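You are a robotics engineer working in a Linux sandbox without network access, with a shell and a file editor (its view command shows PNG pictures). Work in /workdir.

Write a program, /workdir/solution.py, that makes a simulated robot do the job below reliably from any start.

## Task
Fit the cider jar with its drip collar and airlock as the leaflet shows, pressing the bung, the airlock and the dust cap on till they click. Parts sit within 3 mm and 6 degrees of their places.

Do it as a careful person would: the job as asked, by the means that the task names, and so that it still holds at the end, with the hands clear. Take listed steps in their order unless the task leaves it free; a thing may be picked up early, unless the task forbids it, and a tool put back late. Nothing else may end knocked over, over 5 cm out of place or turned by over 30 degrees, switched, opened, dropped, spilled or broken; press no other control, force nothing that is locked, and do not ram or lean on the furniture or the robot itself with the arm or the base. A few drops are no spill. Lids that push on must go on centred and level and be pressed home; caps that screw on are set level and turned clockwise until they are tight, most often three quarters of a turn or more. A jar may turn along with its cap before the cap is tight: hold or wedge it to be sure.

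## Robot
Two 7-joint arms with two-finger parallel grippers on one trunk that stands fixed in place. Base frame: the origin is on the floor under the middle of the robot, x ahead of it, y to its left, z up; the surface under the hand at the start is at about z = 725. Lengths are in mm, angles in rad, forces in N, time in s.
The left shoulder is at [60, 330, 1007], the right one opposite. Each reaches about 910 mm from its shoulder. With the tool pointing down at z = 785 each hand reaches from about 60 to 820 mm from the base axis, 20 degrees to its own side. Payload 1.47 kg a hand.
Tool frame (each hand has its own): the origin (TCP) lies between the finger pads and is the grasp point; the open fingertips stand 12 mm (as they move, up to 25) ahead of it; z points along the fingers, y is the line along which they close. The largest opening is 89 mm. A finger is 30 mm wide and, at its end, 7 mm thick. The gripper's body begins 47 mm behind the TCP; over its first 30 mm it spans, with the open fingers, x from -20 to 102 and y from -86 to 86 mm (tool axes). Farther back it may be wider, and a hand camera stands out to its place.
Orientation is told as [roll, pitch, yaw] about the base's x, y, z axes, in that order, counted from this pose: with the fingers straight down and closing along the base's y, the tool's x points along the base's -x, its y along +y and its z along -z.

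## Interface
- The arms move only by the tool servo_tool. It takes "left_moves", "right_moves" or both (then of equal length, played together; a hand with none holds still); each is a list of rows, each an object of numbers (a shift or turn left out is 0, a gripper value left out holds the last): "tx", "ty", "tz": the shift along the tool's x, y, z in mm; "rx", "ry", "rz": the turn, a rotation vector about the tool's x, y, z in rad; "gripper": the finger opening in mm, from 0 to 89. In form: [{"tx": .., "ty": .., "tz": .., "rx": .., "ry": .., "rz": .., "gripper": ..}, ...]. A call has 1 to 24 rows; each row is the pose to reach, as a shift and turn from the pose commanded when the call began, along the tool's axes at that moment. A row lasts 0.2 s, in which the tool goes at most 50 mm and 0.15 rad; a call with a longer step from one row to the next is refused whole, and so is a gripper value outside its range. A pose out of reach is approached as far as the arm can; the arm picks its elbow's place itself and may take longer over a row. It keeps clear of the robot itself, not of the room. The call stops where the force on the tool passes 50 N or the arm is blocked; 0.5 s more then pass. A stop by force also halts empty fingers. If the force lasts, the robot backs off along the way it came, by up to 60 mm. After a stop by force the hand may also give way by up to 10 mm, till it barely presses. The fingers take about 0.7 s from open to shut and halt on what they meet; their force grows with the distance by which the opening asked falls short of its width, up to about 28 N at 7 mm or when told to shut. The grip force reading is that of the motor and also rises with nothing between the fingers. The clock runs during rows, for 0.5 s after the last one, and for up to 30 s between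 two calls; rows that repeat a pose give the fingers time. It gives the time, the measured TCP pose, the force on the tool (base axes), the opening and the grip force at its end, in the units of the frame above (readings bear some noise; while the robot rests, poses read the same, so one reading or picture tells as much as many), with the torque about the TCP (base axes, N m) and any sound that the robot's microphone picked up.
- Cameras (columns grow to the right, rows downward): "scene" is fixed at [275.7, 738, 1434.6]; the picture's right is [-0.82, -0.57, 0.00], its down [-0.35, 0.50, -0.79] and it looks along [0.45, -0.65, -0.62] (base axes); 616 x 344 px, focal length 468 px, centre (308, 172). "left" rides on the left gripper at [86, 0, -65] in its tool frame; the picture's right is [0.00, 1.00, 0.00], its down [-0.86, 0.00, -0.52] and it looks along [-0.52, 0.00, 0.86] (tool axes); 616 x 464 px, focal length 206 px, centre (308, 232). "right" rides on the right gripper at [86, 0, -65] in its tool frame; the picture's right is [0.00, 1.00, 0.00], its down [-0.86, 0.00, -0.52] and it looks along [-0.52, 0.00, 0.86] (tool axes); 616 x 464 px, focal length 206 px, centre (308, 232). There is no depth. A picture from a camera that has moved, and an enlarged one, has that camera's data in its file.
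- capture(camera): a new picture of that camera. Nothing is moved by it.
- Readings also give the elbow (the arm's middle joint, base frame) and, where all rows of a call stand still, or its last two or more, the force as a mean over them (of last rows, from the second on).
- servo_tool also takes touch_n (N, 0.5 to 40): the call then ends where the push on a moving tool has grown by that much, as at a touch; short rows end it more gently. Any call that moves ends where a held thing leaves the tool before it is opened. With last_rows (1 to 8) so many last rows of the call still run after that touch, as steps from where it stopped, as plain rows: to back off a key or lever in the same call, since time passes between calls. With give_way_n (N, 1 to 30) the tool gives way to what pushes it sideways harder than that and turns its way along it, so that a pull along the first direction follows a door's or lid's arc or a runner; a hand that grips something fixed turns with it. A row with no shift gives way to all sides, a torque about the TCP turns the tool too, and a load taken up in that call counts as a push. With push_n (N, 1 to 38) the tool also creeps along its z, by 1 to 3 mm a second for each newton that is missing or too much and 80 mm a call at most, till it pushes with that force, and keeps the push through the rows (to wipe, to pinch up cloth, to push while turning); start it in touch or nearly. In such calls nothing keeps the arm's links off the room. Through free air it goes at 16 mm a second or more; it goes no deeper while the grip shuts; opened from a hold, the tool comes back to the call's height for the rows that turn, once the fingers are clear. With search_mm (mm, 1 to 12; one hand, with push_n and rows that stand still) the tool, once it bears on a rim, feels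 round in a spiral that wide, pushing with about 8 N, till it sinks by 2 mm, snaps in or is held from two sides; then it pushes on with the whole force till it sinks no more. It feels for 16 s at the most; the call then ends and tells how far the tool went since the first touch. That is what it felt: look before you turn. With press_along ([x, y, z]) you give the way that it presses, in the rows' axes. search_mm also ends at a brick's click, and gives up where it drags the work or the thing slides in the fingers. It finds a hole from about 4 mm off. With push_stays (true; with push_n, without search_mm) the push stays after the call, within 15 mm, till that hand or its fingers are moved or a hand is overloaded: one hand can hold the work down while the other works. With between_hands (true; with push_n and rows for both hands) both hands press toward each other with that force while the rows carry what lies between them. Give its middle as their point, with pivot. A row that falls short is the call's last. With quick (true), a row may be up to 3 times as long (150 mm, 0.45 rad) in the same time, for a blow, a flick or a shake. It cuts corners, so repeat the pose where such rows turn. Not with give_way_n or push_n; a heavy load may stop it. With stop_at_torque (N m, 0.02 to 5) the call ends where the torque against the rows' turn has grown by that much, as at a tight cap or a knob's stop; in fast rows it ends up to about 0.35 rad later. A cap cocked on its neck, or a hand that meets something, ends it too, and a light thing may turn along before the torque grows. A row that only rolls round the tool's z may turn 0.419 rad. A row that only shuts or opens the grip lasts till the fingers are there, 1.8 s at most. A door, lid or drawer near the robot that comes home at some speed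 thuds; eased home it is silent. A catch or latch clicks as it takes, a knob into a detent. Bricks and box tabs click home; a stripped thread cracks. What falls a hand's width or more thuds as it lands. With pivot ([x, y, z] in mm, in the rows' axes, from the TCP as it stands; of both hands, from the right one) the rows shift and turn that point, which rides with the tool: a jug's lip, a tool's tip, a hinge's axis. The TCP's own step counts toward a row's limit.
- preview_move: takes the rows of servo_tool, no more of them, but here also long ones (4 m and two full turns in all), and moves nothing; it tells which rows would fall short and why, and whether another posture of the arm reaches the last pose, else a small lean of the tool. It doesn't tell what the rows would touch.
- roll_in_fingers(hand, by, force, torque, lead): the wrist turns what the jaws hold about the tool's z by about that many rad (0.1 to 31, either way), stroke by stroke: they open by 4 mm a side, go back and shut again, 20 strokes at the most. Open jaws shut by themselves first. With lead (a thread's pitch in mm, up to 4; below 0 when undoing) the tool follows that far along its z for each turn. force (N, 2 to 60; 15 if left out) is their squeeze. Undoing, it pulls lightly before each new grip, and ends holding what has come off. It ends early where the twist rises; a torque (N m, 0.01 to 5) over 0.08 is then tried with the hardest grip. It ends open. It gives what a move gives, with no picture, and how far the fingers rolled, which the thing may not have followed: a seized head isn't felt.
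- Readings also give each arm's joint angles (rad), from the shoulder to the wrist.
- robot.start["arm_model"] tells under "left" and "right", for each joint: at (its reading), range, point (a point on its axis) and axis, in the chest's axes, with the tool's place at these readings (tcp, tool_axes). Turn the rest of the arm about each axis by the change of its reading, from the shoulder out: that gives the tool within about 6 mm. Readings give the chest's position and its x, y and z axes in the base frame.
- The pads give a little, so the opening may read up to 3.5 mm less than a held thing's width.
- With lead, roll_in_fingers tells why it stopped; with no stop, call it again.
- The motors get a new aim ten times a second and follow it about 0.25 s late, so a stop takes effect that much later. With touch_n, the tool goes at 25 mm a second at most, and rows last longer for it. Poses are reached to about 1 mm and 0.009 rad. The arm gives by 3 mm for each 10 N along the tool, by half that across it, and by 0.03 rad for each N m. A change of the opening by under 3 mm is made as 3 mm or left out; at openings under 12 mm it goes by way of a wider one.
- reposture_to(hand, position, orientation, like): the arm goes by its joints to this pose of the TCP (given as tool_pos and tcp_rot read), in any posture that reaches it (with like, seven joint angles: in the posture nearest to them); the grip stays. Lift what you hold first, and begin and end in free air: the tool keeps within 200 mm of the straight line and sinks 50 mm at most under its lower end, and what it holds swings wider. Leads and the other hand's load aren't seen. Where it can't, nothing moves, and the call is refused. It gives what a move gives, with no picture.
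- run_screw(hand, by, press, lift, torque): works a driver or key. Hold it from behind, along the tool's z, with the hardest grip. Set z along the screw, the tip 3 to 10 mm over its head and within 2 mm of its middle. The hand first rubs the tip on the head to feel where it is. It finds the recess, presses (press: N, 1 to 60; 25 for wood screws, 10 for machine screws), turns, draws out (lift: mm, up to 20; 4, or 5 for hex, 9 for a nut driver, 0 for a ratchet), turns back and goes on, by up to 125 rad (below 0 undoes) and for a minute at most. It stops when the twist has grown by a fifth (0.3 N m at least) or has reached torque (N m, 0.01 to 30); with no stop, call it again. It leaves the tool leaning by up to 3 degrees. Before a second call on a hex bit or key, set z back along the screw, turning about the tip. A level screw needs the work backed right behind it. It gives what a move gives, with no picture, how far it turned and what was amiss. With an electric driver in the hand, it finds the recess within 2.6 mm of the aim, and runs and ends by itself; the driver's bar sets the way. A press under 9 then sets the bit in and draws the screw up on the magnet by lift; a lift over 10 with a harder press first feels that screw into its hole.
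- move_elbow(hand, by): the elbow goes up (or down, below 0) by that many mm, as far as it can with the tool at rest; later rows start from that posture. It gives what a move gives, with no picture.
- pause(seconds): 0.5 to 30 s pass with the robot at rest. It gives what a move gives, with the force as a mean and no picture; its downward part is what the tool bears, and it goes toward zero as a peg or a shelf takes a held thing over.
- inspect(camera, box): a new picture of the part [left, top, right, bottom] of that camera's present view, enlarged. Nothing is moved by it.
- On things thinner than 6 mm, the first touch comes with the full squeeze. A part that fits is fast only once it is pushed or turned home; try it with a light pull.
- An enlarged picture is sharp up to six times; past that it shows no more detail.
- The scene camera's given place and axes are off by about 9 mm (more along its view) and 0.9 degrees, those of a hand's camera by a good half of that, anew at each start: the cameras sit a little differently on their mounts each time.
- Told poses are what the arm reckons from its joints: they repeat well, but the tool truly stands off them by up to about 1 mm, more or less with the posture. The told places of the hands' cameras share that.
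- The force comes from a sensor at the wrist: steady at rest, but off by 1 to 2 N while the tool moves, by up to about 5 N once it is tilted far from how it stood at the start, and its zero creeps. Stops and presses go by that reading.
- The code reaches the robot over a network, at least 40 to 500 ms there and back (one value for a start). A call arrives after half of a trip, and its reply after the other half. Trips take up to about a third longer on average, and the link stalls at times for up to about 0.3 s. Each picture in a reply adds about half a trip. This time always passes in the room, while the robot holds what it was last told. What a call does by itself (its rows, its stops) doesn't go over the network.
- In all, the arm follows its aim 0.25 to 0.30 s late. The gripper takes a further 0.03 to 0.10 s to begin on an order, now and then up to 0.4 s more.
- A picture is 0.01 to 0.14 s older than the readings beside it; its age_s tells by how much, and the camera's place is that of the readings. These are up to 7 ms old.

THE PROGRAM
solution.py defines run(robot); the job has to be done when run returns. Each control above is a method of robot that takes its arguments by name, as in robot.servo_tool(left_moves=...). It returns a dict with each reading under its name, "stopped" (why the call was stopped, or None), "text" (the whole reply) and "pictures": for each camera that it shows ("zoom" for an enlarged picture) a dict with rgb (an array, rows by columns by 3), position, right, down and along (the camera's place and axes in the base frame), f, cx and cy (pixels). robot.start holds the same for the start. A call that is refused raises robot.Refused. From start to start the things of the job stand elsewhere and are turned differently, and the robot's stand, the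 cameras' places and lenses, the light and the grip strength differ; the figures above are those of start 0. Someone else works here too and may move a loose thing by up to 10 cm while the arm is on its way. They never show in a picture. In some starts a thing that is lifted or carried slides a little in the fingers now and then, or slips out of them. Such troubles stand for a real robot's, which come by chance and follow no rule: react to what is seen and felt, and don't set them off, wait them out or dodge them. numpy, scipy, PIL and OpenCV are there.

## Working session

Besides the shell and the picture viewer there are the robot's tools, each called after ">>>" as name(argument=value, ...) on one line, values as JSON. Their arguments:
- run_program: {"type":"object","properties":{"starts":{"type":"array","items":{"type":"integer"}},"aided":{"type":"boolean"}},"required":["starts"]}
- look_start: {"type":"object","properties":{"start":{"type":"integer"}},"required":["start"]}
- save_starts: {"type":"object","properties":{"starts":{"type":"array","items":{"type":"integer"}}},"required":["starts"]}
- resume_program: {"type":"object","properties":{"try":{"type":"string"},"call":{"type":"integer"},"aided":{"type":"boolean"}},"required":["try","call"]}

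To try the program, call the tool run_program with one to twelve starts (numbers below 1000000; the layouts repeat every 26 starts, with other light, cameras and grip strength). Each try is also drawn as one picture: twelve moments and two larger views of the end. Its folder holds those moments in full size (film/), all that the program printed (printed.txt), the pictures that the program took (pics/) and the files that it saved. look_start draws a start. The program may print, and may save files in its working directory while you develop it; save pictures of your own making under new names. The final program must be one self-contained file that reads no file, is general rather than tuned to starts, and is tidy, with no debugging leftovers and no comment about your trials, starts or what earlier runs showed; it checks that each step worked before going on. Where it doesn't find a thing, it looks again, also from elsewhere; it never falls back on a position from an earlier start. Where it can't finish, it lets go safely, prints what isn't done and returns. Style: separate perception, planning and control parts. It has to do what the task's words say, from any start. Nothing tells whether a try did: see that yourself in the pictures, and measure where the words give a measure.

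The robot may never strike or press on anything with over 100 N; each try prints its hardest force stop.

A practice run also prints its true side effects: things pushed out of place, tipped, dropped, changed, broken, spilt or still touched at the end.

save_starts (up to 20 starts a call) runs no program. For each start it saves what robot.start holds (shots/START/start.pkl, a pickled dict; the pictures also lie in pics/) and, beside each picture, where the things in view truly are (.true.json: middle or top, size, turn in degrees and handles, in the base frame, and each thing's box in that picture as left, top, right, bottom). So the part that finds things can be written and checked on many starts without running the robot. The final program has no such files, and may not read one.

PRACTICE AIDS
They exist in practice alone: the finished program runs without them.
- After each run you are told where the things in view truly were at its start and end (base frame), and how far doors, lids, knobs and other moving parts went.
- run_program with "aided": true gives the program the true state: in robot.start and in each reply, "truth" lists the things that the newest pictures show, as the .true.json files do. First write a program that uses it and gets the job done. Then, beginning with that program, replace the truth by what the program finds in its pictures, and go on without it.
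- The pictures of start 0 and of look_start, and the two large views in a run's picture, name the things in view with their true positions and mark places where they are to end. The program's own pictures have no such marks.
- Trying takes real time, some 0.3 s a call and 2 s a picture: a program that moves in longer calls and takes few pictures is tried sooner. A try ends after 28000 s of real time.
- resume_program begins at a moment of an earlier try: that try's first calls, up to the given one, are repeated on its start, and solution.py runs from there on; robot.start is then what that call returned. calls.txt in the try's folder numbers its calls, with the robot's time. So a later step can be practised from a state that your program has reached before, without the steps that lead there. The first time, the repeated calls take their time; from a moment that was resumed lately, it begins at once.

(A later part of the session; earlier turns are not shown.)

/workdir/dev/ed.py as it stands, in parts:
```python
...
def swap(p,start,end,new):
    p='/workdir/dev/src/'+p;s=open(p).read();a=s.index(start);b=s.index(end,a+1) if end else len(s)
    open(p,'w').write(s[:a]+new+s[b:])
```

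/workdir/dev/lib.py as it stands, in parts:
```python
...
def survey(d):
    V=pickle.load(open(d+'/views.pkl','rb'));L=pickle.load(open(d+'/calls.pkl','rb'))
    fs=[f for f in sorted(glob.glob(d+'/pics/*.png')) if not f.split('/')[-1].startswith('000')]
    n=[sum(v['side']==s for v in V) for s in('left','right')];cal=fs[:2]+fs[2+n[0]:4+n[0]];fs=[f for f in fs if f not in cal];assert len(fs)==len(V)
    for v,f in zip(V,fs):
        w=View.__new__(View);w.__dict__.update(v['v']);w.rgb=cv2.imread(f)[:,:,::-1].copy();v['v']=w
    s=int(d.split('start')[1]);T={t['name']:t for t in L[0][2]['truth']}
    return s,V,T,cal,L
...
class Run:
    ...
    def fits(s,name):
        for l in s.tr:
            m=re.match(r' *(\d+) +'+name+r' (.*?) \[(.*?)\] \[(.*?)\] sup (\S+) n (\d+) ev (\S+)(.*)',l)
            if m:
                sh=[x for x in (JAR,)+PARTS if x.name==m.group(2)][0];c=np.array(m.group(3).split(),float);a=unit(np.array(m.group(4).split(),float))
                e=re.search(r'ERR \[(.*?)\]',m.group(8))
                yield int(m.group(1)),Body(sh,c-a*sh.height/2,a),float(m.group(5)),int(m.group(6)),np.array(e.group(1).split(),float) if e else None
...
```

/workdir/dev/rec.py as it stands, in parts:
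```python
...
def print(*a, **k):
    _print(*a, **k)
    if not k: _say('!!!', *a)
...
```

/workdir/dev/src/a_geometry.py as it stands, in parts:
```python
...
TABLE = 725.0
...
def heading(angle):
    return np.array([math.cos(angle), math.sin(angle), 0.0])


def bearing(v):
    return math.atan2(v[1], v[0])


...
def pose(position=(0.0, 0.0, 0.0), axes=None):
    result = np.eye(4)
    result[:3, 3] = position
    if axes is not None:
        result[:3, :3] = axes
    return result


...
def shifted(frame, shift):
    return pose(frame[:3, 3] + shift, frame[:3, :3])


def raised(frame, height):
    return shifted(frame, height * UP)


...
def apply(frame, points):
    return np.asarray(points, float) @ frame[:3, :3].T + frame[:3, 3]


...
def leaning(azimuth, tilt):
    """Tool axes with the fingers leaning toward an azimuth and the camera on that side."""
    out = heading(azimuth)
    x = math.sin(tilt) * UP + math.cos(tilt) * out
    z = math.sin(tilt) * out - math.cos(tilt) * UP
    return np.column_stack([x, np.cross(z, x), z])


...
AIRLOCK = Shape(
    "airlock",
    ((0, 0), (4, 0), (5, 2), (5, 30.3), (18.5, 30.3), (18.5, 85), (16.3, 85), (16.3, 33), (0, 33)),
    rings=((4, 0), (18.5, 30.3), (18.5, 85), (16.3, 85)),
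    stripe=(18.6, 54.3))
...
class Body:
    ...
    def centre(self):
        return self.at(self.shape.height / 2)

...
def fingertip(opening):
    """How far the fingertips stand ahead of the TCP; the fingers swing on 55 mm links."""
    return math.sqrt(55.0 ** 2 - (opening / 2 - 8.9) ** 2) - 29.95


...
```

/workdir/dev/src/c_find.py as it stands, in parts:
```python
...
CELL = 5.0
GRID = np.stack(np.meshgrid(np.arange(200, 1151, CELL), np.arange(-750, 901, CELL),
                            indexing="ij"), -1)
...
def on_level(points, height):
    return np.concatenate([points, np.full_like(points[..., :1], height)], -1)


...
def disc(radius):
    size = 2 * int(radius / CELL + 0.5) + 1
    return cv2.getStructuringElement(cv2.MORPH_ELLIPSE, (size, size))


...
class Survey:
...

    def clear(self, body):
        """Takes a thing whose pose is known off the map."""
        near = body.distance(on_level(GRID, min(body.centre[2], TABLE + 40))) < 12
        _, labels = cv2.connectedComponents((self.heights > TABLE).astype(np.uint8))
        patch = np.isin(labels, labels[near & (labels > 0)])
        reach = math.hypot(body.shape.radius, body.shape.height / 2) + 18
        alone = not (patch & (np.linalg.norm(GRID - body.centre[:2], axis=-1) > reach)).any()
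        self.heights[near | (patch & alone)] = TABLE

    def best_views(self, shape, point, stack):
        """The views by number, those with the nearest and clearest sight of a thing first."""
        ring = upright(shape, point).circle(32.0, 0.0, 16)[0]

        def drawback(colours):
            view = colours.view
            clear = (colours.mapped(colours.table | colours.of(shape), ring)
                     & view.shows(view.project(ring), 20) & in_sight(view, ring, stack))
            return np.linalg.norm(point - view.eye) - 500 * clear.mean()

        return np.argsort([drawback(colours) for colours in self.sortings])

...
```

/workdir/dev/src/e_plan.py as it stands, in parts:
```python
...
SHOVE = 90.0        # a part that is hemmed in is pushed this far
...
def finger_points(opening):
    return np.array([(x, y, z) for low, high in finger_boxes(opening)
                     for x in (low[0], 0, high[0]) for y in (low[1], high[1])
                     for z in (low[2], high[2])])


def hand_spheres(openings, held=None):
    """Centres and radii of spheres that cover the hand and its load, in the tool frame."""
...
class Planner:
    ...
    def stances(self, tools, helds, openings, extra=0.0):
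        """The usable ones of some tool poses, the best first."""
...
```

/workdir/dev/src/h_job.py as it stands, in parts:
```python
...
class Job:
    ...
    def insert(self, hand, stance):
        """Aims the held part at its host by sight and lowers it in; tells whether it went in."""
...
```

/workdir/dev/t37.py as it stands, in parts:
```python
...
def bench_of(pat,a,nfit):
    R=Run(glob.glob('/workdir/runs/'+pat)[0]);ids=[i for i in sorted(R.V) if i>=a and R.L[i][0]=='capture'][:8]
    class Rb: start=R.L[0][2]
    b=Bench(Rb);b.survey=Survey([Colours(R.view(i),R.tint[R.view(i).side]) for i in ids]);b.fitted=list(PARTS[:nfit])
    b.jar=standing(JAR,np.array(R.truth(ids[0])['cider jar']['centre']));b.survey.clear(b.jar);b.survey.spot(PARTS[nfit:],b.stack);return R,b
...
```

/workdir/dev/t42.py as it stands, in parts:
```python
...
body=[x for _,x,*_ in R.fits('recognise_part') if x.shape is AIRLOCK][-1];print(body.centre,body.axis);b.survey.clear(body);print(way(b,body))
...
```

```bash
cd /workdir; cat dev/src/h_job.py; cat dev/rec.py
```

```text
# ======================================================================================
# The job
# ======================================================================================

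PRESS_LIMIT = 36.0
MOST_SETBACKS = 8       # for one part
SUNK = 2.7              # a part this far under its seat stands on a loose bung


def view_size(shape):
    return max(2 * shape.radius, shape.height) + 40


class Job:
    """Fits the parts in the leaflet's order, and checks each before it goes on."""

    def __init__(self, robot):
        self.bench = Bench(robot)
        self.surveyed = False
        self.brought = set()        # parts that a hand has had over the jar

    def run(self):
        try:
            self.bench.calibrate()
            for shape in PARTS:
                if not self.fit(shape):
                    break
                self.bench.fitted.append(shape)
            self.finish()
        except Setback as setback:
            print(f"Stopped: {setback}")
        missing = [shape.name for shape in PARTS if shape not in self.bench.fitted]
        print(f"Not fitted: {', '.join(missing)}." if missing else "All parts are fitted.")

    def fit(self, shape):
        """Takes the next step that a part needs till it is home; after a setback, looks afresh."""
        bench, body, setbacks = self.bench, None, 0
        clicks = sum(SEATS[part].force > 0 for part in (*bench.fitted, shape))
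        for _ in range(30):
            try:
                if not self.surveyed:
                    bench.look_round()
                    self.surveyed = True
                if bench.carrier:
                    body = self.deliver(bench.carrier)
                elif body is None:
                    body = self.locate(shape)
                elif not self.in_seat(body):
                    body = self.fetch(body)
                elif SEATS[shape].force and bench.clicks < clicks:
                    body = self.secure(body)
                else:
                    return True
            except Setback as setback:
                print(f"{shape.name}: {setback}")
                body, self.surveyed, setbacks = None, False, setbacks + 1
                self.back_off()
                if setbacks == MOST_SETBACKS:
                    break
        return False

    def locate(self, shape):
        searches = [self.bench.find_on_table, self.bench.find_on_jar]
        for search in searches[::-1] if shape in self.brought else searches:
            body = search(shape)
            if body:
                return body
        raise Setback("it was not found")

    def in_seat(self, body):
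        """Whether a part is home, or far enough in for pressing."""
        seat = SEATS[body.shape]
        aside, above = seated(body.shape, self.bench.jar).polar(body.centre)
        above -= body.shape.height / 2
        highest, steepest = (seat.depth - 4, 0.2) if seat.force else (3.5, 0.11)
        return aside < 5 and body.tilt < steepest and -7 < above < highest

    def back_off(self):
        for hand in self.bench.hands:
            if hand.pose[2, 3] < TALLEST:
                with contextlib.suppress(Setback):
                    hand.withdraw(40)

    def finish(self):
        if self.bench.carrier:
            self.set_down(self.bench.carrier)
        self.bench.park()

    def fetch(self, body):
        """Picks a part up so that it can be fitted, else so that it can be set down better; gives
        it back if it turns out to lie the other way round."""
        bench = self.bench
        planners = [(hand, bench.planner(hand)) for hand in bench.hands]
        for kind in (None, *staging_kinds(body.shape)):
            options = [(cost, grasp, hand) for hand, planner in planners for cost, grasp in
                       (staging_options(planner, body, kind) if kind
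                        else fitting_options(planner, body, bench.jar))]
            for _, grasp, hand in sorted(options, key=lambda option: option[0])[:8]:
                hover = shifted(grasp.tool, HOVER * way_out(grasp.tool))
                if bench.go_near(hand, grasp, hover, 2 * body.shape.radius + PLAY, body):
                    return self.pick(hand, grasp)
        return self.shove(body)

    def shove(self, body):
        """Pushes a part that no arm can take along the table into the open."""
        bench = self.bench
        options = [(*option, hand) for hand in bench.hands if body.centre[2] < TABLE + 50
                   for option in shoving_options(bench.planner(hand), body)]
        for _, stance, shift, hand in sorted(options, key=lambda option: option[0])[:8]:
            if bench.go_near(hand, stance, raised(stance.tool, HOVER), 0.0, body):
                if not hand.move(stance.tool, 5.0, touch=4):
                    hand.move(shifted(stance.tool, shift), 5.0, touch=4)
                    hand.move(shifted(hand.pose, -8 * unit(shift)))
                hand.withdraw()
                self.surveyed = False
                return None
        raise Setback("no arm can take it where it lies")

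    def pick(self, hand, grasp):
        body, stack = grasp.body, self.bench.stack
        for reach in (9.0, 3.0):
            view = hand.close_view(body.centre, view_size(body.shape))
            body, fit = refit_resting(view, body, stack, reach)
            if not fit.sure:
                raise Setback("it is not where it was")
            if reach > 3 and seems_flipped(view, body, fit, stack):
                return body.flipped
            tool = aligned(grasp.tool[:3, :3], grasp.held, body)
            if hand.move(tool, 5.0, touch=5):
                if gap(hand.pose, tool)[0] > 4:
                    raise Setback("the fingers met something on the way to it")
                hand.withdraw(2)
        hand.grasp(body.moved(inverse(hand.pose)))
        hand.withdraw()
        self.check_hold(hand)
        return None

    def check_hold(self, hand, view=None):
        """Measures how the part sits between the fingers."""
        held = hand.held
        view = view or hand.close_view(apply(hand.pose, held.centre), view_size(held.shape))
        held, fit = fit_in_hand(view, hand.held)
        if fit.support < 0.7:
            held, fit = best_of([(held, fit), fit_in_hand(view, hand.held, 16.0, 0.6)])
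        if not fit.sure:
            raise Setback("it can't be made out between the fingers")
        hand.held = held

    def deliver(self, hand):
        """Takes the held part to its seat, else back to the table; gives it as seen on the jar."""
        bench, shape = self.bench, hand.held.shape
        for _ in range(4):
            stance = self.approach_jar(hand)
            if stance is None:
                break
            self.brought.add(shape)
            self.check_hold(hand)
            if self.insert(hand, stance):
                hand.release()
                hand.withdraw(55)
                return bench.find_on_jar(shape, hand)
        return self.set_down(hand)

    def approach_jar(self, hand):
        """Brings the held part over the jar so that its host is in sight; gives the last stance."""
        bench, held = self.bench, hand.held
        host = [body for body in bench.stack if body.shape is SEATS[held.shape].host]
        for stance in bench.planner(hand).placings(held, [release_pose(held, bench.jar)])[:5]:
            back = -heading(bearing(stance.tool[:3, 0] + stance.tool[:3, 2]))
            above = raised(stance.tool, hold_depth(held) + 22)

            def sight(tool):
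                others = [held.moved(tool), *(body for body in bench.stack if body.shape is not host[0].shape)]
                return len(visible_edges(hand.outlook(tool), host, others).points)

            for tool in sorted((shifted(above, step * back) for step in (0, 25, 50)), key=sight)[::-1]:
                if bench.go_near(hand, stance, tool, hand.opening):
                    return stance
        return None

    def sight_host(self, hand, view, host, reach):
        """Fits what the held part goes into; gives it and the fit."""
        shapes = {host.shape, JAR} if host.shape is BUNG else {host.shape}
        shift = pose(host.foot - seated(host.shape, self.bench.jar).foot)
        stack = sorted((body.moved(shift) for body in self.bench.stack),
                       key=lambda body: body.shape is not host.shape)
        others = [hand.held.moved(view.tool), *(body for body in stack if body.shape not in shapes)]
        (host, *_), fit = fit_upright(view, [body for body in stack if body.shape in shapes], others, reach)
        return host, fit

    def insert(self, hand, stance):
        """Aims the held part at its host by sight and lowers it in; tells whether it went in."""
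        bench, shape, axes = self.bench, hand.held.shape, stance.tool[:3, :3]
        seat = SEATS[shape]
        host = seated(seat.host, bench.jar)
        host, fit = self.sight_host(hand, hand.close_view(host.top, 90), host, 9.0)
        if not fit.sure:
            raise Setback("the jar is not where it was")
        if seat.host is not AIRLOCK:
            bench.jar = standing(JAR, host.foot)
        for height in (11.0, 6.0):
            if not self.usable(hand, stance):
                return False
            tool = aligned(axes, hand.held, upright(shape, host.top + height * UP))
            if hand.move(tool, 5.0, touch=5):
                raise Setback("the hand met something above the jar")
            view = hand.close_view(apply(hand.pose, hand.held.at(shape.height / 3)), view_size(shape) + 10)
            self.check_hold(hand, view)
            if shape is not CAP:
                nearer, fit = self.sight_host(hand, view, host, 2.0)
                if fit.evidence < -15:
                    raise Setback("the jar is not where it was")
                host = nearer if fit.sure else host
        entry = aligned(axes, hand.held, upright(shape, host.top))
        hand.move(raised(entry, 2.5), 2.0)
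        if self.lower(hand, entry):
            return True
        hand.move(at_height(hand.pose, entry[2, 3] + 22), 4.0)
        return False

    def usable(self, hand, stance):
        """Whether a planned stance still serves, now that the part has moved in the fingers."""
        held = hand.held
        tool = aligned(stance.tool[:3, :3], held, release_pose(held, self.bench.jar))
        openings = 2 * held.shape.radius + np.array([0, PLAY])
        return (gap(stance.tool, tool)[1] < 0.25 and hand.chain.follow(hand.posture, tool) is not None
                and bool(self.bench.planner(hand).stances([tool], [held], openings)))

    def lower(self, hand, entry):
        """Lowers the held part by feel from where it enters its host, and presses it home."""
        shape = hand.held.shape
        end = raised(entry, -hold_depth(hand.held))
        hand.tare()
        hand.sink(raised(end, -3 * (shape is COLLAR)))
        inside = hand.pose[2, 3] < end[2, 3] + 4.5 or hand.heard("snap")
        if inside and shape in (BUNG, AIRLOCK):
            hand.push(raised(end, -4.5), PRESS_LIMIT, SEATS[shape].force)
        return inside

    def secure(self, body):
        """Makes a part that lies in its seat click; gives it as seen afterwards."""
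        bench, shape = self.bench, body.shape
        steps = [self.press, self.fetch if shape is BUNG else self.reseat]
        loose = bench.sounds[-1:] == ["pop"] or self.sinkage(body) > SUNK
        for step in steps[::-1] if loose else steps:
            heard = len(bench.sounds)
            body = step(body)
            if body is None or len(bench.sounds) > heard:
                break
        return body

    def sinkage(self, body):
        return seated(body.shape, self.bench.jar).centre[2] - body.centre[2]

    def sight_on_jar(self, hand, body, others):
        body, fit = fit_freely(hand.close_view(body.top, 110), body, others, 5.0, 0.1)
        if not fit.sure:
            raise Setback("it is not where it was")
        return body

    def press(self, body):
        """Presses on a part from above with the fingertips."""
        bench, shape = self.bench, body.shape
        opening, holds = pressing_holds(shape)
        hand, stance = bench.reach_for(body, holds, opening, 30)
        body = self.sight_on_jar(hand, body, bench.stack)
        contact = aligned(stance.tool[:3, :3], stance.held, with_top_at(shape, body.top))
        hand.grip(opening)
        for height in (14.0, 6.0):
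            hand.move(raised(contact, height), 5.0, touch=5)
        hand.tare()
        floor = raised(contact, self.sinkage(body) - 10)
        hand.move(at_height(hand.pose, floor[2, 3]), 1.5, touch=2)
        shift, spin = hand.push(floor, PRESS_LIMIT, SEATS[shape].force)
        hand.nudge(shift + 3 * UP, spin)
        hand.move(raised(hand.pose, 45))
        hand.grip(WIDE)
        return bench.find_on_jar(shape, hand)

    def reseat(self, body):
        """Lifts the airlock, and with it a bung that has popped loose, and presses them in anew."""
        bench, shape = self.bench, body.shape
        hand, stance = bench.reach_for(seated(AIRLOCK, bench.jar), [CUP_HOLD], WIDE, HOVER)
        hand.move(stance.tool, 5.0, touch=5)
        body = self.sight_on_jar(hand, body, [])
        airlock = Body(AIRLOCK, body.at(SEATS[AIRLOCK].height - SEATS[shape].height), body.axis)
        sinkage, axes = self.sinkage(airlock), stance.tool[:3, :3]
        hand.move(aligned(axes, CUP_HOLD, airlock), 3.0)
        home = aligned(axes, CUP_HOLD, upright(AIRLOCK, airlock.foot + sinkage * UP))
        try:
            hand.grip(2 * AIRLOCK.radius - 9)
            if not hand.move(raised(home, 8), 2.0, touch=12 if sinkage > SUNK else 6):
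                hand.tare()
                hand.push(raised(home, -6), PRESS_LIMIT, SEATS[BUNG].force)
        finally:
            hand.grip(WIDE)
        hand.withdraw()
        return bench.find_on_jar(shape, hand)

    def set_down(self, hand):
        """Sets the held part down on a free place of the table."""
        bench, held = self.bench, hand.held
        planner = bench.planner(hand)
        places = planner.obstacles.free_places(hand.pose[:3, 3], 3)
        for kind in staging_kinds(held.shape):
            for stance in planner.placings(held, resting_poses(held.shape, places, kind))[:8]:
                if bench.go_near(hand, stance, raised(stance.tool, 45), hand.opening):
                    self.check_hold(hand)
                    tool = aligned(stance.tool[:3, :3], hand.held, stance.body)
                    hand.move(raised(tool, 12), 5.0, touch=5) or hand.move(raised(tool, -17), 2.0, touch=3)
                    hand.release()
                    hand.withdraw()
                    self.surveyed = False
                    return None
        raise Setback("there is no way to set it down")


def run(robot):
    Job(robot).run()


# ---------------------------------------------------------------- dev recorder
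import pickle as _pickle, time as _time, sys as _sys
np.set_printoptions(precision=2, suppress=True, linewidth=190)
_LOG = []; _VIEWS = []; _OUT = open('trace.txt', 'w'); _T0 = _time.time()
def _say(*a): print('%3d' % (len(_LOG) - 1), *a, file=_OUT, flush=True)
_print = print
def print(*a, **k):
    _print(*a, **k)
    if not k: _say('!!!', *a)
class _Rec:
    def __init__(self, robot):
        self._r = robot; self.Refused = robot.Refused; self.start = robot.start
        _LOG.append(('start', {}, robot.start))
    def __getattr__(self, name):
        f = getattr(self._r, name)
        def call(**kw):
            r = f(**kw); _LOG.append((name, kw, {**r, 'pictures': {k: {**p, 'rgb': None} for k, p in r.get('pictures', {}).items()}}))
            if r.get('heard') or r.get('stopped'): _say('    <<', r.get('heard') or '', (r.get('stopped') or '')[:60])
            return r
        return call
def _truth(shape):
    for _, _, r in _LOG[::-1][:1]:
        for t in r.get('truth', []):
            if t['name'] == shape.name: return np.array(t['centre'], float)
def _overlay(v, bs, others=()):
    im = v.rgb[:, :, ::-1].copy(); e = visible_edges(v, bs, others)
    if len(e.points):
        px, n, o, f = match_edges(v, e, 2.5)
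        for u, oo, ff in zip(px, o, f): cv2.circle(im, tuple(np.round(u).astype(int)), 1, (0, 255, 0) if abs(oo) < 1 and ff > .6 else (0, 255, 255) if ff > .6 else (0, 0, 255), -1)
    return im
_DEPTH = [0]
def _wrapfit(name):
    f = globals()[name]
    def g(view, *a, **k):
        _DEPTH[0] += 1; t = _time.time()
        try: b, fit = f(view, *a, **k)
        finally: _DEPTH[0] -= 1
        if not _DEPTH[0]:
            bs = b if isinstance(b, list) else [b]; x = ''
            if name == 'fit_in_hand':
                x = 'shift %s turn %.1f' % (b.centre - a[0].centre, math.degrees(angle_between(b.axis, a[0].axis))); bs = [b.moved(view.tool)]
            tr = _truth(bs[0].shape)
            _say('   ', name, bs[0].shape.name, bs[0].centre, bs[0].axis, 'sup %.2f n %d ev %.0f' % (fit.support, fit.count, fit.evidence), x, '' if tr is None else 'ERR %s' % (bs[0].centre - tr), '%.1fs' % (_time.time() - t))
            cv2.imwrite('o%03d_%s.jpg' % (len(_LOG) - 1, name), _overlay(view, bs))
        return b, fit
    globals()[name] = g
for _n in 'recognise_part recognise_jar recognise_on_jar refit_resting fit_in_hand fit_upright fit_freely'.split(): _wrapfit(_n)
def _wrapm(cls, name, post=None):
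    f = getattr(cls, name)
    def g(self, *a, **k):
        if not post: _say(name, *[x.shape.name if isinstance(x, Body) else x.name if isinstance(x, Shape) else x.side if isinstance(x, Hand) else '' for x in a], 't=%.0f real %.0f' % (next(r['time_s'] for _, _, r in _LOG[::-1] if 'time_s' in r), _time.time() - _T0))
        r = f(self, *a, **k)
        if post: post(self, a, r)
        return r
    setattr(cls, name, g)
for _n in 'shove fetch pick deliver insert lower press reseat set_down back_off finish'.split(): _wrapm(Job, _n)
for _n in 'look_round find_on_jar find_on_table'.split(): _wrapm(Bench, _n)
_wrapm(Hand, 'nudge', lambda s, a, r: _say('      nudge', np.array(a[0] if a else (0,0,0), float), (1000 * np.array(a[1]) @ s.pose[:3, :3]).round(1) if len(a) > 1 else '', 'at', s.pose[:3, 3], 'F', r))
_wrapm(Hand, 'grip', lambda s, a, r: _say('      grip', s.side, '%.1f -> %.1f' % (a[0], s.opening), s.reading('grip_force')))
_wrapm(Hand, 'calibrate', lambda s, a, r: _say('calibrate', r, s.mount[:3, 3]))
_seen = Hand._seen
def _seen2(self, picture):
    v = _seen(self, picture); _VIEWS.append((len(_LOG) - 1, self.side, {a: b for a, b in v.__dict__.items() if a != 'rgb'})); return v
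Hand._seen = _seen2
_run = run
def run(robot):
    try: _run(_Rec(robot))
    finally:
        _LOG[0] = ('start', {}, {**_LOG[0][2], 'pictures': {k: {**p, 'rgb': None} for k, p in _LOG[0][2]['pictures'].items()}})
        _pickle.dump(_LOG, open('calls.pkl', 'wb')); _pickle.dump(_VIEWS, open('views.pkl', 'wb'))
```

```bash
cd /workdir; cat dev/t37.py; cat dev/lib.py; ls dev/t42.py; cat dev/t42.py; python3 -c "import pycodestyle" ; python3 -c "import pyflakes"; python3 -c "import pylint"
```

```text
exec(open('/workdir/dev/lib.py').read())
import time
def bench_of(pat,a,nfit):
    R=Run(glob.glob('/workdir/runs/'+pat)[0]);ids=[i for i in sorted(R.V) if i>=a and R.L[i][0]=='capture'][:8]
    class Rb: start=R.L[0][2]
    b=Bench(Rb);b.survey=Survey([Colours(R.view(i),R.tint[R.view(i).side]) for i in ids]);b.fitted=list(PARTS[:nfit])
    b.jar=standing(JAR,np.array(R.truth(ids[0])['cider jar']['centre']));b.survey.clear(b.jar);b.survey.spot(PARTS[nfit:],b.stack);return R,b
def way(b,body):
    pl=[(h,b.planner(h)) for h in b.hands]
    for kind in (None,*staging_kinds(body.shape),'shove'):
        if kind=='shove': op=[(c,g,h) for h,p in pl for c,g,_ in shoving_options(p,body)]
        else: op=[(c,g,h) for h,p in pl for c,g in (staging_options(p,body,kind) if kind else fitting_options(p,body,b.jar))]
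        for c,g,h in sorted(op,key=lambda o:o[0])[:8]:
            if b.planner(h,body).route_to(post(h.chain,PARK),g,shifted(g.tool,HOVER*way_out(g.tool)),0 if kind=='shove' else 2*body.shape.radius+PLAY) is not None: return kind or 'fit',h.side[0],round(c,1),round(math.acos(-g.tool[2,2]),2)
    return 'none',
if __name__=='__main__':
  for pat,sh,nf in (('040*57',FLOAT,3),('040*59',BUNG,1),('040*61',BUNG,1),('040*72',BUNG,1),('040*74',FLOAT,3)):
    R=Run(glob.glob('/workdir/runs/'+pat)[0]);a=[int(l.split()[0]) for l in R.tr if 'DROP' in l][-1];R,b=bench_of(pat,a,nf)
    i=max(R.V);t=R.truth(i)[sh.name];c=np.array(t['centre']);body=standing(sh,c,-1) if t['tilt']>170 else lying(sh,c,math.radians(t['yaw']-90))
    b.survey.clear(body);t0=time.time();print(pat,b.survey.low,b.survey.places[sh][:2],c,way(b,body),'%.1fs'%(time.time()-t0))
import json,glob,pickle,sys,os
for f in sorted(glob.glob('/workdir/dev/src/*.py')): exec(compile(open(f).read(),f,'exec'))
sys.path.insert(0,'/workdir/dev');from mont import mont
np.set_printoptions(precision=2,suppress=True,linewidth=170)
def things(s):
    T={}
    for f in glob.glob(f'/workdir/shots/{s}/pics/*.true.json'):
        for t in json.load(open(f))['things']: T[t['name']]=t
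    return T
def bodies(T):
    B={}
    for sh in (JAR,)+PARTS:
        if sh.name not in T: continue
        t=T[sh.name];c=np.array(t['centre'],float)
        if sh is AIRLOCK: a=-heading(np.radians(t['yaw']));c[2]=743.5;B[sh]=Body(sh,c-42.5*a,a)
        else: B[sh]=upright(sh,(c[0],c[1],725))
    return B
def start(s): return pickle.load(open(f'/workdir/shots/{s}/start.pkl','rb'))
STARTS=sorted(int(x) for x in os.listdir('/workdir/shots'))
SURV=sorted(glob.glob('/workdir/runs/02[567]_start*'),key=lambda d:int(d.split('start')[1]))
def survey(d):
    V=pickle.load(open(d+'/views.pkl','rb'));L=pickle.load(open(d+'/calls.pkl','rb'))
    fs=[f for f in sorted(glob.glob(d+'/pics/*.png')) if not f.split('/')[-1].startswith('000')]
    n=[sum(v['side']==s for v in V) for s in('left','right')];cal=fs[:2]+fs[2+n[0]:4+n[0]];fs=[f for f in fs if f not in cal];assert len(fs)==len(V)
    for v,f in zip(V,fs):
        w=View.__new__(View);w.__dict__.update(v['v']);w.rgb=cv2.imread(f)[:,:,::-1].copy();v['v']=w
    s=int(d.split('start')[1]);T={t['name']:t for t in L[0][2]['truth']}
    return s,V,T,cal,L
def overlay(v,bs,others=()):
    im=v.rgb[:,:,::-1].copy();e=visible_edges(v,bs,others)
    if len(e.points):
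        px,n,o,f=match_edges(v,e,2.5)
        for u,oo,ff in zip(px,o,f): cv2.circle(im,tuple(np.round(u).astype(int)),1,(0,255,0) if abs(oo)<1 and ff>.6 else (0,255,255) if ff>.6 else (0,0,255),-1)
    return im
import re
class Run:
    def __init__(s,d):
        s.d=d;s.L=pickle.load(open(d+'/calls.pkl','rb'));s.V={i:(side,v) for i,side,v in pickle.load(open(d+'/views.pkl','rb'))};s.tr=open(d+'/trace.txt').read().split('\n');s.tint={}
        fs=sorted(glob.glob(d+'/pics/*.png'),key=lambda f:int(f.split('/')[-1].split('_')[0]))[3:];ids=[i for i,l in enumerate(s.L) if l[0] in('capture','inspect')];s.F=dict(zip(ids,fs));assert len(ids)==len(fs),(d,len(ids),len(fs))
        for i,(side,v) in s.V.items():
            if side not in s.tint: s.tint[side]=table_tint(s.view(i))
    def view(s,i):
        side,v=s.V[i];w=View.__new__(View);w.__dict__.update(v);f=[s.F[i]]
        w.rgb=cv2.imread(f[0])[:,:,::-1].copy();w.side=side;return w
    def truth(s,i): return {t['name']:t for t in s.L[i][2].get('truth',[])}
    def fits(s,name):
        for l in s.tr:
            m=re.match(r' *(\d+) +'+name+r' (.*?) \[(.*?)\] \[(.*?)\] sup (\S+) n (\d+) ev (\S+)(.*)',l)
            if m:
                sh=[x for x in (JAR,)+PARTS if x.name==m.group(2)][0];c=np.array(m.group(3).split(),float);a=unit(np.array(m.group(4).split(),float))
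                e=re.search(r'ERR \[(.*?)\]',m.group(8))
                yield int(m.group(1)),Body(sh,c-a*sh.height/2,a),float(m.group(5)),int(m.group(6)),np.array(e.group(1).split(),float) if e else None
def runs(pat): return [Run(d) for d in sorted(glob.glob('/workdir/runs/'+pat))]
dev/t42.py
exec(open('/workdir/dev/t37.py').read().split("if __name__")[0])
R,b=bench_of('041*72',181,2);print({k:t['centre'] for k,t in R.truth(213).items()})
body=[x for _,x,*_ in R.fits('recognise_part') if x.shape is AIRLOCK][-1];print(body.centre,body.axis);b.survey.clear(body);print(way(b,body))
i0,j0=((np.array([560,-150])-GRID[0,0])/CELL).astype(int)
for r in b.survey.heights[i0:i0+30:1,j0:j0+36]: print(' '.join('%2d'%((x-725)/10) if x>725 else ' .' for x in r))Traceback (most recent call last):
  File "<string>", line 1, in <module>
    import pycodestyle
ModuleNotFoundError: No module named 'pycodestyle'
Traceback (most recent call last):
  File "<string>", line 1, in <module>
    import pyflakes
ModuleNotFoundError: No module named 'pyflakes'
Traceback (most recent call last):
  File "<string>", line 1, in <module>
    import pylint
ModuleNotFoundError: No module named 'pylint'
```

```bash
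cd /workdir; tail -60 runs/041_start72/trace.txt | cut -c1-220; ls runs/041_start72 | head -30
```

```text
210     recognise_jar cider jar [724.4  386.02 807.5 ] [0. 0. 1.] sup 0.77 n 438 ev 142  ERR [1.4  1.02 0.5 ] 2.5s
210 find_on_table airlock t=315 real 517
213     recognise_part airlock [632.38 -48.43 743.5 ] [-0.05 -1.    0.  ] sup 0.72 n 254 ev 69  ERR [ 2.38  1.57 -0.5 ] 4.6s
213 shove airlock t=321 real 530
213 !!! airlock: no arm can take it where it lies
213 back_off t=321 real 531
213 look_round t=321 real 531
241     recognise_jar cider jar [724.22 385.68 807.5 ] [0. 0. 1.] sup 0.77 n 438 ev 141  ERR [1.22 0.68 0.5 ] 3.0s
241 find_on_table airlock t=362 real 607
246     recognise_part airlock [630.98 -50.51 743.5 ] [-0.04 -1.    0.  ] sup 0.75 n 299 ev 90  ERR [ 0.98 -0.51 -0.5 ] 3.4s
246 fetch airlock t=372 real 625
246 shove airlock t=372 real 627
246 !!! airlock: no arm can take it where it lies
246 back_off t=372 real 628
246 look_round t=372 real 628
275     recognise_jar cider jar [724.87 385.52 807.5 ] [0. 0. 1.] sup 0.78 n 438 ev 145  ERR [1.87 0.52 0.5 ] 1.8s
275 find_on_table airlock t=416 real 697
278     recognise_part airlock [632.06 -49.02 743.5 ] [-0.05 -1.    0.  ] sup 0.71 n 255 ev 67  ERR [ 2.06  0.98 -0.5 ] 2.3s
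278 fetch airlock t=422 real 707
278 shove airlock t=422 real 709
278 !!! airlock: no arm can take it where it lies
278 back_off t=422 real 710
278 look_round t=422 real 710
306     recognise_jar cider jar [724.31 386.19 807.5 ] [0. 0. 1.] sup 0.71 n 418 ev 109  ERR [1.31 1.19 0.5 ] 2.0s
306 find_on_table airlock t=463 real 778
311     recognise_part airlock [631.5  -51.27 743.5 ] [-0.05 -1.    0.  ] sup 0.53 n 220 ev 19  ERR [ 1.5  -1.27 -0.5 ] 4.2s
313     recognise_part airlock [ 934.3  -560.43  743.5 ] [1. 0. 0.] sup 0.33 n 255 ev -32  ERR [ 304.3  -510.43   -0.5 ] 4.0s
318     recognise_part airlock [ 595.41 -121.76  743.5 ] [0.86 0.5  0.  ] sup 0.17 n 222 ev -61  ERR [-34.59 -71.76  -0.5 ] 3.5s
318 fetch airlock t=489 real 824
318 shove airlock t=489 real 826
318 !!! airlock: no arm can take it where it lies
318 back_off t=489 real 826
318 look_round t=489 real 826
346     recognise_jar cider jar [724.41 386.17 807.5 ] [0. 0. 1.] sup 0.71 n 420 ev 110  ERR [1.41 1.17 0.5 ] 3.3s
346 find_on_table airlock t=532 real 897
349     recognise_part airlock [632.06 -49.28 743.5 ] [-0.05 -1.    0.  ] sup 0.71 n 255 ev 67  ERR [ 2.06  0.72 -0.5 ] 3.5s
349 fetch airlock t=538 real 909
349 shove airlock t=538 real 912
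349 !!! airlock: no arm can take it where it lies
349 back_off t=538 real 913
349 look_round t=538 real 913
377     recognise_jar cider jar [724.28 386.04 807.5 ] [0. 0. 1.] sup 0.70 n 421 ev 105  ERR [1.28 1.04 0.5 ] 2.4s
377 find_on_table airlock t=581 real 986
382     recognise_part airlock [631.3  -51.22 743.5 ] [-0.05 -1.    0.  ] sup 0.54 n 220 ev 20  ERR [ 1.3  -1.22 -0.5 ] 3.3s
384     recognise_part airlock [ 941.   -546.15  743.5 ] [0.74 0.67 0.  ] sup 0.31 n 302 ev -42  ERR [ 311.   -496.15   -0.5 ] 2.9s
389     recognise_part airlock [ 624.15 -105.57  743.5 ] [ 0.22 -0.97  0.  ] sup 0.21 n 254 ev -61  ERR [ -5.85 -55.57  -0.5 ] 2.1s
389 fetch airlock t=604 real 1024
389 shove airlock t=604 real 1026
389 !!! airlock: no arm can take it where it lies
389 back_off t=604 real 1026
389 look_round t=604 real 1026
417     recognise_jar cider jar [724.41 385.72 807.5 ] [0. 0. 1.] sup 0.79 n 437 ev 147  ERR [1.41 0.72 0.5 ] 2.8s
417 find_on_table airlock t=646 real 1094
422     recognise_part airlock [630.63 -50.64 743.5 ] [-0.04 -1.    0.  ] sup 0.74 n 300 ev 88  ERR [ 0.63 -0.64 -0.5 ] 2.1s
422 fetch airlock t=656 real 1110
422 shove airlock t=656 real 1111
422 !!! airlock: no arm can take it where it lies
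422 back_off t=656 real 1111
422 finish t=656 real 1112
424 !!! Not fitted: airlock, float, dust cap.
calls.pkl
calls.txt
film
film.png
o047_recognise_jar.jpg
o050_recognise_part.jpg
o053_refit_resting.jpg
o055_refit_resting.jpg
o059_fit_in_hand.jpg
o062_fit_in_hand.jpg
o063_fit_upright.jpg
o065_fit_in_hand.jpg
o065_fit_upright.jpg
o067_fit_in_hand.jpg
o067_fit_upright.jpg
o073_recognise_on_jar.jpg
o076_recognise_part.jpg
o080_refit_resting.jpg
o082_refit_resting.jpg
o086_fit_in_hand.jpg
o116_recognise_jar.jpg
o119_recognise_part.jpg
o123_refit_resting.jpg
o125_refit_resting.jpg
o129_fit_in_hand.jpg
o132_fit_in_hand.jpg
o133_fit_upright.jpg
o135_fit_in_hand.jpg
o135_fit_upright.jpg
o137_fit_in_hand.jpg
```

```bash
cd /workdir; OMP_NUM_THREADS=1 python3 dev/t42.py
```

```text
{'cider jar': [723.0, 385.0, 807.0], 'drip collar': [724.0, 385.0, 871.0], 'float': [589.0, -118.0, 745.0], 'bung': [723.0, 385.0, 892.0], 'airlock': [630.0, -50.0, 744.0], 'dust cap': [592.0, -237.0, 732.0]}
[630.63 -50.64 743.5 ] [-0.04 -1.    0.  ]
('none',)
 .  .  .  .  .  .  .  .  .  .  .  .  .  .  .  .  .  .  .  .  .  .  .  .  .  .  .  .  .  .  .  .  .  .  .  .
 .  .  .  .  .  .  .  .  .  .  .  .  .  .  .  .  .  .  .  .  .  .  .  .  .  .  .  .  .  .  .  .  .  .  .  .
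 .  .  .  .  .  .  .  .  .  .  .  .  .  .  .  .  .  .  .  .  .  .  .  .  .  .  .  .  .  .  .  .  .  .  .  .
 .  .  .  .  .  .  .  .  .  .  .  .  .  .  .  .  .  .  .  .  .  .  .  .  .  .  .  .  .  .  .  .  .  .  .  .
 .  .  .  .  .  4  4  4  4  .  .  .  .  .  .  .  .  .  .  .  .  .  .  .  .  .  .  .  .  .  .  .  .  .  .  .
 .  .  .  .  4  4  4  4  4  4  .  .  .  .  .  .  .  .  .  .  .  .  .  .  .  .  .  .  .  .  .  .  .  .  .  .
 .  .  .  .  4  4  4  4  4  4  .  .  .  .  .  .  .  .  .  .  .  .  .  .  .  .  .  .  .  .  .  .  .  .  .  .
 .  .  .  .  4  4  4  4  4  4  .  .  .  .  .  .  .  .  .  .  .  .  .  .  .  .  .  .  .  .  .  .  .  .  .  .
 .  .  .  .  4  4  4  4  4  .  .  .  .  .  .  .  .  .  .  .  .  .  .  .  .  .  .  .  .  .  .  .  .  .  .  .
 .  .  .  .  .  1  4  .  .  .  .  .  .  .  .  .  .  .  .  .  .  .  .  .  .  .  .  .  .  .  .  .  .  .  .  .
 .  .  .  .  .  .  .  .  .  .  .  .  .  .  .  .  .  .  .  .  .  .  .  .  .  .  .  .  .  .  .  .  .  .  .  .
 .  .  .  .  .  .  .  .  .  .  .  .  .  .  .  .  .  .  .  .  .  .  .  .  .  .  .  .  .  .  .  .  .  .  .  .
 .  .  .  .  .  .  .  .  .  4  .  .  .  .  .  .  .  .  .  .  .  .  .  .  .  .  .  .  .  .  .  .  .  .  .  .
 .  .  .  .  .  .  .  .  .  4  .  .  .  .  .  .  .  .  .  .  .  .  .  .  .  .  .  .  .  .  .  .  .  .  .  .
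 .  .  .  .  .  .  .  .  .  4  .  .  .  .  .  .  .  .  .  .  .  .  .  .  .  .  .  .  .  .  .  .  .  .  .  .
 .  .  .  .  .  .  .  .  4  .  .  .  .  .  .  .  .  .  .  .  .  .  .  .  .  .  .  .  .  .  .  .  .  .  .  .
 .  .  .  .  .  .  .  .  .  .  .  .  .  .  .  .  .  .  .  .  .  .  .  .  .  .  .  .  .  .  .  .  .  .  .  .
 .  .  .  .  .  .  .  .  .  .  .  .  .  .  .  .  .  .  .  .  .  .  .  .  .  .  .  .  .  .  .  .  .  .  .  .
 .  .  .  .  .  .  3  4  4  .  .  .  .  .  .  .  .  .  .  .  .  .  .  .  .  .  .  .  .  .  .  .  .  .  .  .
 .  .  .  .  3  4  4  4  4  5  .  .  .  .  .  .  .  .  .  .  .  .  .  .  .  .  .  .  .  .  .  .  .  .  .  .
 .  .  .  .  3  4  4  5  5  5  6  6  6  6  6  6  .  .  .  .  .  .  .  .  .  .  .  .  .  .  .  .  .  .  .  .
 .  .  .  .  3  4  4  5  5  6  6  6  7  7  7  7  6  6  5  4  4  .  .  .  .  .  .  .  .  .  .  .  .  .  .  .
 .  .  .  .  3  4  4  5  5  6  6  6  7  7  8  7  6  6  5  4  4  .  .  .  .  .  .  .  .  .  .  .  .  .  .  .
 .  .  .  .  3  4  4  5  5  6  6  7  7  7  8  7  6  6  5  4  4  .  .  .  .  .  .  .  .  .  .  .  .  .  .  .
 .  .  .  .  3  4  4  5  5  5  6  6  7  7  8  7  6  6  5  4  4  .  .  .  .  .  .  .  .  .  .  .  .  .  .  .
 .  .  .  .  3  4  4  5  5  6  6  6  7  7  8  7  7  6  5  4  4  .  .  .  .  .  .  .  .  .  .  .  .  .  .  .
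 .  .  .  .  3  4  4  5  5  6  6  6  7  7  8  7  6  6  5  4  4  .  .  .  .  .  .  .  .  .  .  .  .  .  .  .
 .  .  .  .  3  4  4  5  5  6  6  6  7  7  8  7  6  6  5  4  4  .  .  .  .  .  .  .  .  .  .  .  .  .  .  .
 .  .  .  .  3  4  4  5  5  6  6  7  7  7  8  7  6  6  5  4  3  .  .  .  .  .  .  .  .  .  .  .  .  .  .  .
 .  .  .  .  3  4  4  5  5  5  6  6  7  7  8  7  6  6  5  4  3  .  .  .  .  .  .  .  .  .  .  .  .  .  .  .
```

View /workdir/runs/041_start72/o422_recognise_part.jpg

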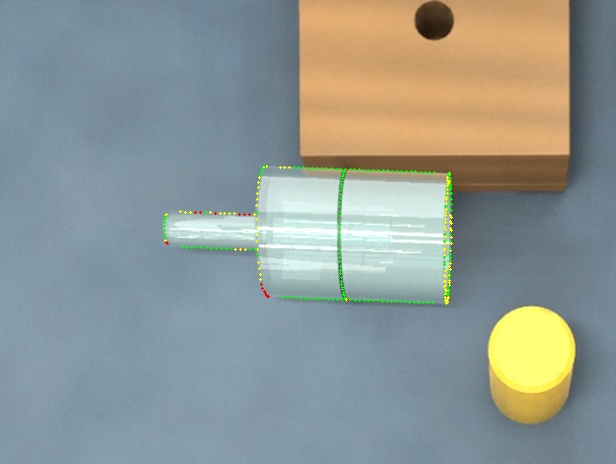

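```bash
cd /workdir; cat > /tmp/e.py <<'EOF'
import sys; sys.path.insert(0,'/workdir/dev'); from ed import *
swap('c_find.py','    def clear(self, body):','    def best_views(','''    def clear(self, body):
        """Takes a thing whose pose is known off the map, with the slivers that it leaves there."""
        distance = body.distance(on_level(GRID, min(body.centre[2], TABLE + 40)))
        _, labels = cv2.connectedComponents((self.heights > TABLE).astype(np.uint8))
        patch = np.isin(labels, labels[(distance < 12) & (labels > 0)])
        reach = math.hypot(body.shape.radius, body.shape.height / 2) + 18
        alone = not (patch & (np.linalg.norm(GRID - body.centre[:2], axis=-1) > reach)).any()
        self.heights[(distance < 12) | (patch & alone)] = TABLE
        solid = cv2.morphologyEx((self.heights > TABLE).astype(np.uint8), cv2.MORPH_OPEN, disc(CELL))
        self.heights[(distance < 25) & (solid == 0)] = TABLE

''')
EOF
cat dev/ed.py; python3 /tmp/e.py; sed -n '/def clear/,/def best_views/p' dev/src/c_find.py; OMP_NUM_THREADS=1 python3 dev/t42.py
```

```text
def edit(p,*pairs):
    p='/workdir/dev/src/'+p;s=open(p).read()
    for a,b in pairs:
        assert s.count(a)==1,(p,a,s.count(a))
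        s=s.replace(a,b)
    open(p,'w').write(s)
def swap(p,start,end,new):
    p='/workdir/dev/src/'+p;s=open(p).read();a=s.index(start);b=s.index(end,a+1) if end else len(s)
    open(p,'w').write(s[:a]+new+s[b:])
    def clear(self, body):
        """Takes a thing whose pose is known off the map, with the slivers that it leaves there."""
        distance = body.distance(on_level(GRID, min(body.centre[2], TABLE + 40)))
        _, labels = cv2.connectedComponents((self.heights > TABLE).astype(np.uint8))
        patch = np.isin(labels, labels[(distance < 12) & (labels > 0)])
        reach = math.hypot(body.shape.radius, body.shape.height / 2) + 18
        alone = not (patch & (np.linalg.norm(GRID - body.centre[:2], axis=-1) > reach)).any()
        self.heights[(distance < 12) | (patch & alone)] = TABLE
        solid = cv2.morphologyEx((self.heights > TABLE).astype(np.uint8), cv2.MORPH_OPEN, disc(CELL))
        self.heights[(distance < 25) & (solid == 0)] = TABLE

    def best_views(self, shape, point, stack):
{'cider jar': [723.0, 385.0, 807.0], 'drip collar': [724.0, 385.0, 871.0], 'float': [589.0, -118.0, 745.0], 'bung': [723.0, 385.0, 892.0], 'airlock': [630.0, -50.0, 744.0], 'dust cap': [592.0, -237.0, 732.0]}
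[630.63 -50.64 743.5 ] [-0.04 -1.    0.  ]
('none',)
 .  .  .  .  .  .  .  .  .  .  .  .  .  .  .  .  .  .  .  .  .  .  .  .  .  .  .  .  .  .  .  .  .  .  .  .
 .  .  .  .  .  .  .  .  .  .  .  .  .  .  .  .  .  .  .  .  .  .  .  .  .  .  .  .  .  .  .  .  .  .  .  .
 .  .  .  .  .  .  .  .  .  .  .  .  .  .  .  .  .  .  .  .  .  .  .  .  .  .  .  .  .  .  .  .  .  .  .  .
 .  .  .  .  .  .  .  .  .  .  .  .  .  .  .  .  .  .  .  .  .  .  .  .  .  .  .  .  .  .  .  .  .  .  .  .
 .  .  .  .  .  4  4  4  4  .  .  .  .  .  .  .  .  .  .  .  .  .  .  .  .  .  .  .  .  .  .  .  .  .  .  .
 .  .  .  .  4  4  4  4  4  4  .  .  .  .  .  .  .  .  .  .  .  .  .  .  .  .  .  .  .  .  .  .  .  .  .  .
 .  .  .  .  4  4  4  4  4  4  .  .  .  .  .  .  .  .  .  .  .  .  .  .  .  .  .  .  .  .  .  .  .  .  .  .
 .  .  .  .  4  4  4  4  4  4  .  .  .  .  .  .  .  .  .  .  .  .  .  .  .  .  .  .  .  .  .  .  .  .  .  .
 .  .  .  .  4  4  4  4  4  .  .  .  .  .  .  .  .  .  .  .  .  .  .  .  .  .  .  .  .  .  .  .  .  .  .  .
 .  .  .  .  .  1  4  .  .  .  .  .  .  .  .  .  .  .  .  .  .  .  .  .  .  .  .  .  .  .  .  .  .  .  .  .
 .  .  .  .  .  .  .  .  .  .  .  .  .  .  .  .  .  .  .  .  .  .  .  .  .  .  .  .  .  .  .  .  .  .  .  .
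 .  .  .  .  .  .  .  .  .  .  .  .  .  .  .  .  .  .  .  .  .  .  .  .  .  .  .  .  .  .  .  .  .  .  .  .
 .  .  .  .  .  .  .  .  .  .  .  .  .  .  .  .  .  .  .  .  .  .  .  .  .  .  .  .  .  .  .  .  .  .  .  .
 .  .  .  .  .  .  .  .  .  .  .  .  .  .  .  .  .  .  .  .  .  .  .  .  .  .  .  .  .  .  .  .  .  .  .  .
 .  .  .  .  .  .  .  .  .  .  .  .  .  .  .  .  .  .  .  .  .  .  .  .  .  .  .  .  .  .  .  .  .  .  .  .
 .  .  .  .  .  .  .  .  .  .  .  .  .  .  .  .  .  .  .  .  .  .  .  .  .  .  .  .  .  .  .  .  .  .  .  .
 .  .  .  .  .  .  .  .  .  .  .  .  .  .  .  .  .  .  .  .  .  .  .  .  .  .  .  .  .  .  .  .  .  .  .  .
 .  .  .  .  .  .  .  .  .  .  .  .  .  .  .  .  .  .  .  .  .  .  .  .  .  .  .  .  .  .  .  .  .  .  .  .
 .  .  .  .  .  .  3  4  4  .  .  .  .  .  .  .  .  .  .  .  .  .  .  .  .  .  .  .  .  .  .  .  .  .  .  .
 .  .  .  .  3  4  4  4  4  5  .  .  .  .  .  .  .  .  .  .  .  .  .  .  .  .  .  .  .  .  .  .  .  .  .  .
 .  .  .  .  3  4  4  5  5  5  6  6  6  6  6  6  .  .  .  .  .  .  .  .  .  .  .  .  .  .  .  .  .  .  .  .
 .  .  .  .  3  4  4  5  5  6  6  6  7  7  7  7  6  6  5  4  .  .  .  .  .  .  .  .  .  .  .  .  .  .  .  .
 .  .  .  .  3  4  4  5  5  6  6  6  7  7  8  7  6  6  5  4  4  .  .  .  .  .  .  .  .  .  .  .  .  .  .  .
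 .  .  .  .  3  4  4  5  5  6  6  7  7  7  8  7  6  6  5  4  4  .  .  .  .  .  .  .  .  .  .  .  .  .  .  .
 .  .  .  .  3  4  4  5  5  5  6  6  7  7  8  7  6  6  5  4  4  .  .  .  .  .  .  .  .  .  .  .  .  .  .  .
 .  .  .  .  3  4  4  5  5  6  6  6  7  7  8  7  7  6  5  4  4  .  .  .  .  .  .  .  .  .  .  .  .  .  .  .
 .  .  .  .  3  4  4  5  5  6  6  6  7  7  8  7  6  6  5  4  4  .  .  .  .  .  .  .  .  .  .  .  .  .  .  .
 .  .  .  .  3  4  4  5  5  6  6  6  7  7  8  7  6  6  5  4  4  .  .  .  .  .  .  .  .  .  .  .  .  .  .  .
 .  .  .  .  3  4  4  5  5  6  6  7  7  7  8  7  6  6  5  4  3  .  .  .  .  .  .  .  .  .  .  .  .  .  .  .
 .  .  .  .  3  4  4  5  5  5  6  6  7  7  8  7  6  6  5  4  3  .  .  .  .  .  .  .  .  .  .  .  .  .  .  .
```

```bash
cd /workdir; cat > dev/t43.py <<'EOF'
exec(open('/workdir/dev/t37.py').read().split("if __name__")[0])
R,b=bench_of('041*72',181,2)
body=[x for _,x,*_ in R.fits('recognise_part') if x.shape is AIRLOCK][-1];b.survey.clear(body)
for h in b.hands:
  planner=b.planner(h);shape=body.shape;back=22+shape.height/2
  for azimuth in bearing(body.axis)+np.array([0,math.pi]):
    way_=heading(azimuth)
    room = planner.obstacles.distance(body.centre + np.linspace(0, SHOVE + back - 22, 10)[:, None] * way_)
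    print(h.side,way_,room)
    tools=[]
    for side, tilt, x in itertools.product((-1.87, -1.57, -1.27, 1.27, 1.57, 1.87), np.arange(-0.5, 1.0, 0.12), (-9, 0, 9)):
        axes = leaning(azimuth + side, tilt)
        tool = pose(body.centre - back * way_ - axes @ (x, 0, fingertip(0) - 6), axes)
        tools.append(raised(tool, TABLE + 3 - apply(tool, finger_points(0))[:, 2].min()))
    st=planner.stances(tools,[None]*len(tools),(0.0,));print(len(st))
    best=[]
    for t in tools:
        c,r=hand_spheres((0.0,));c=apply(t,c);ro=planner.obstacles.distance(c)-r;best.append((ro.min(),c[ro.argmin()]))
    print(sorted(best,key=lambda x:-x[0])[:3])
    for s in st[:12]:
        passed = [shifted(s.tool, share * SHOVE * way_) for share in (0.25, 0.5, 0.75, 1)]
        print([len(planner.stances([p],[None],(0.0,))) for p in passed])
EOF
OMP_NUM_THREADS=1 python3 dev/t43.py
```

```text
left [-0.04 -1.    0.  ] [30.98 26.97 25.   19.98 15.   15.98 21.39 30.   41.95 32.95]
159
[(np.float64(56.92249298095703), array([638.97,   4.35, 742.86])), (np.float64(56.92249298095703), array([638.87,   4.37, 741.76])), (np.float64(56.92249298095703), array([639.09,   4.29, 744.99]))]
[1, 1, 1, 0]
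[1, 1, 1, 1]
[1, 1, 1, 1]
[1, 1, 1, 1]
[1, 1, 1, 1]
[1, 0, 0, 0]
[1, 1, 1, 0]
[1, 0, 0, 0]
[1, 0, 0, 0]
[1, 1, 1, 0]
[1, 1, 1, 1]
[1, 1, 1, 1]
left [0.04 1.   0.  ] [ 30.98  34.95  44.    54.98  63.92  76.89  91.89 100.   100.   100.  ]
0
[(np.float64(0.0), array([ 642.55, -120.2 ,  728.  ])), (np.float64(0.0), array([ 643.16, -120.42,  731.09])), (np.float64(0.0), array([ 612.17, -121.47,  728.62]))]
right [-0.04 -1.    0.  ] [30.98 26.97 25.   19.98 15.   15.98 21.39 30.   41.95 32.95]
154
[(np.float64(56.92249298095703), array([638.97,   4.35, 742.86])), (np.float64(56.92249298095703), array([638.87,   4.37, 741.76])), (np.float64(56.92249298095703), array([639.09,   4.29, 744.99]))]
[1, 1, 0, 0]
[1, 1, 1, 1]
[1, 1, 1, 1]
[1, 1, 1, 0]
[1, 1, 1, 0]
[1, 1, 0, 0]
[1, 1, 1, 1]
[1, 1, 0, 0]
[1, 1, 0, 0]
[1, 1, 0, 0]
[1, 1, 1, 0]
[1, 1, 1, 1]
right [0.04 1.   0.  ] [ 30.98  34.95  44.    54.98  63.92  76.89  91.89 100.   100.   100.  ]
0
[(np.float64(0.0), array([ 642.55, -120.2 ,  728.  ])), (np.float64(0.0), array([ 643.16, -120.42,  731.09])), (np.float64(0.0), array([ 612.17, -121.47,  728.62]))]
```

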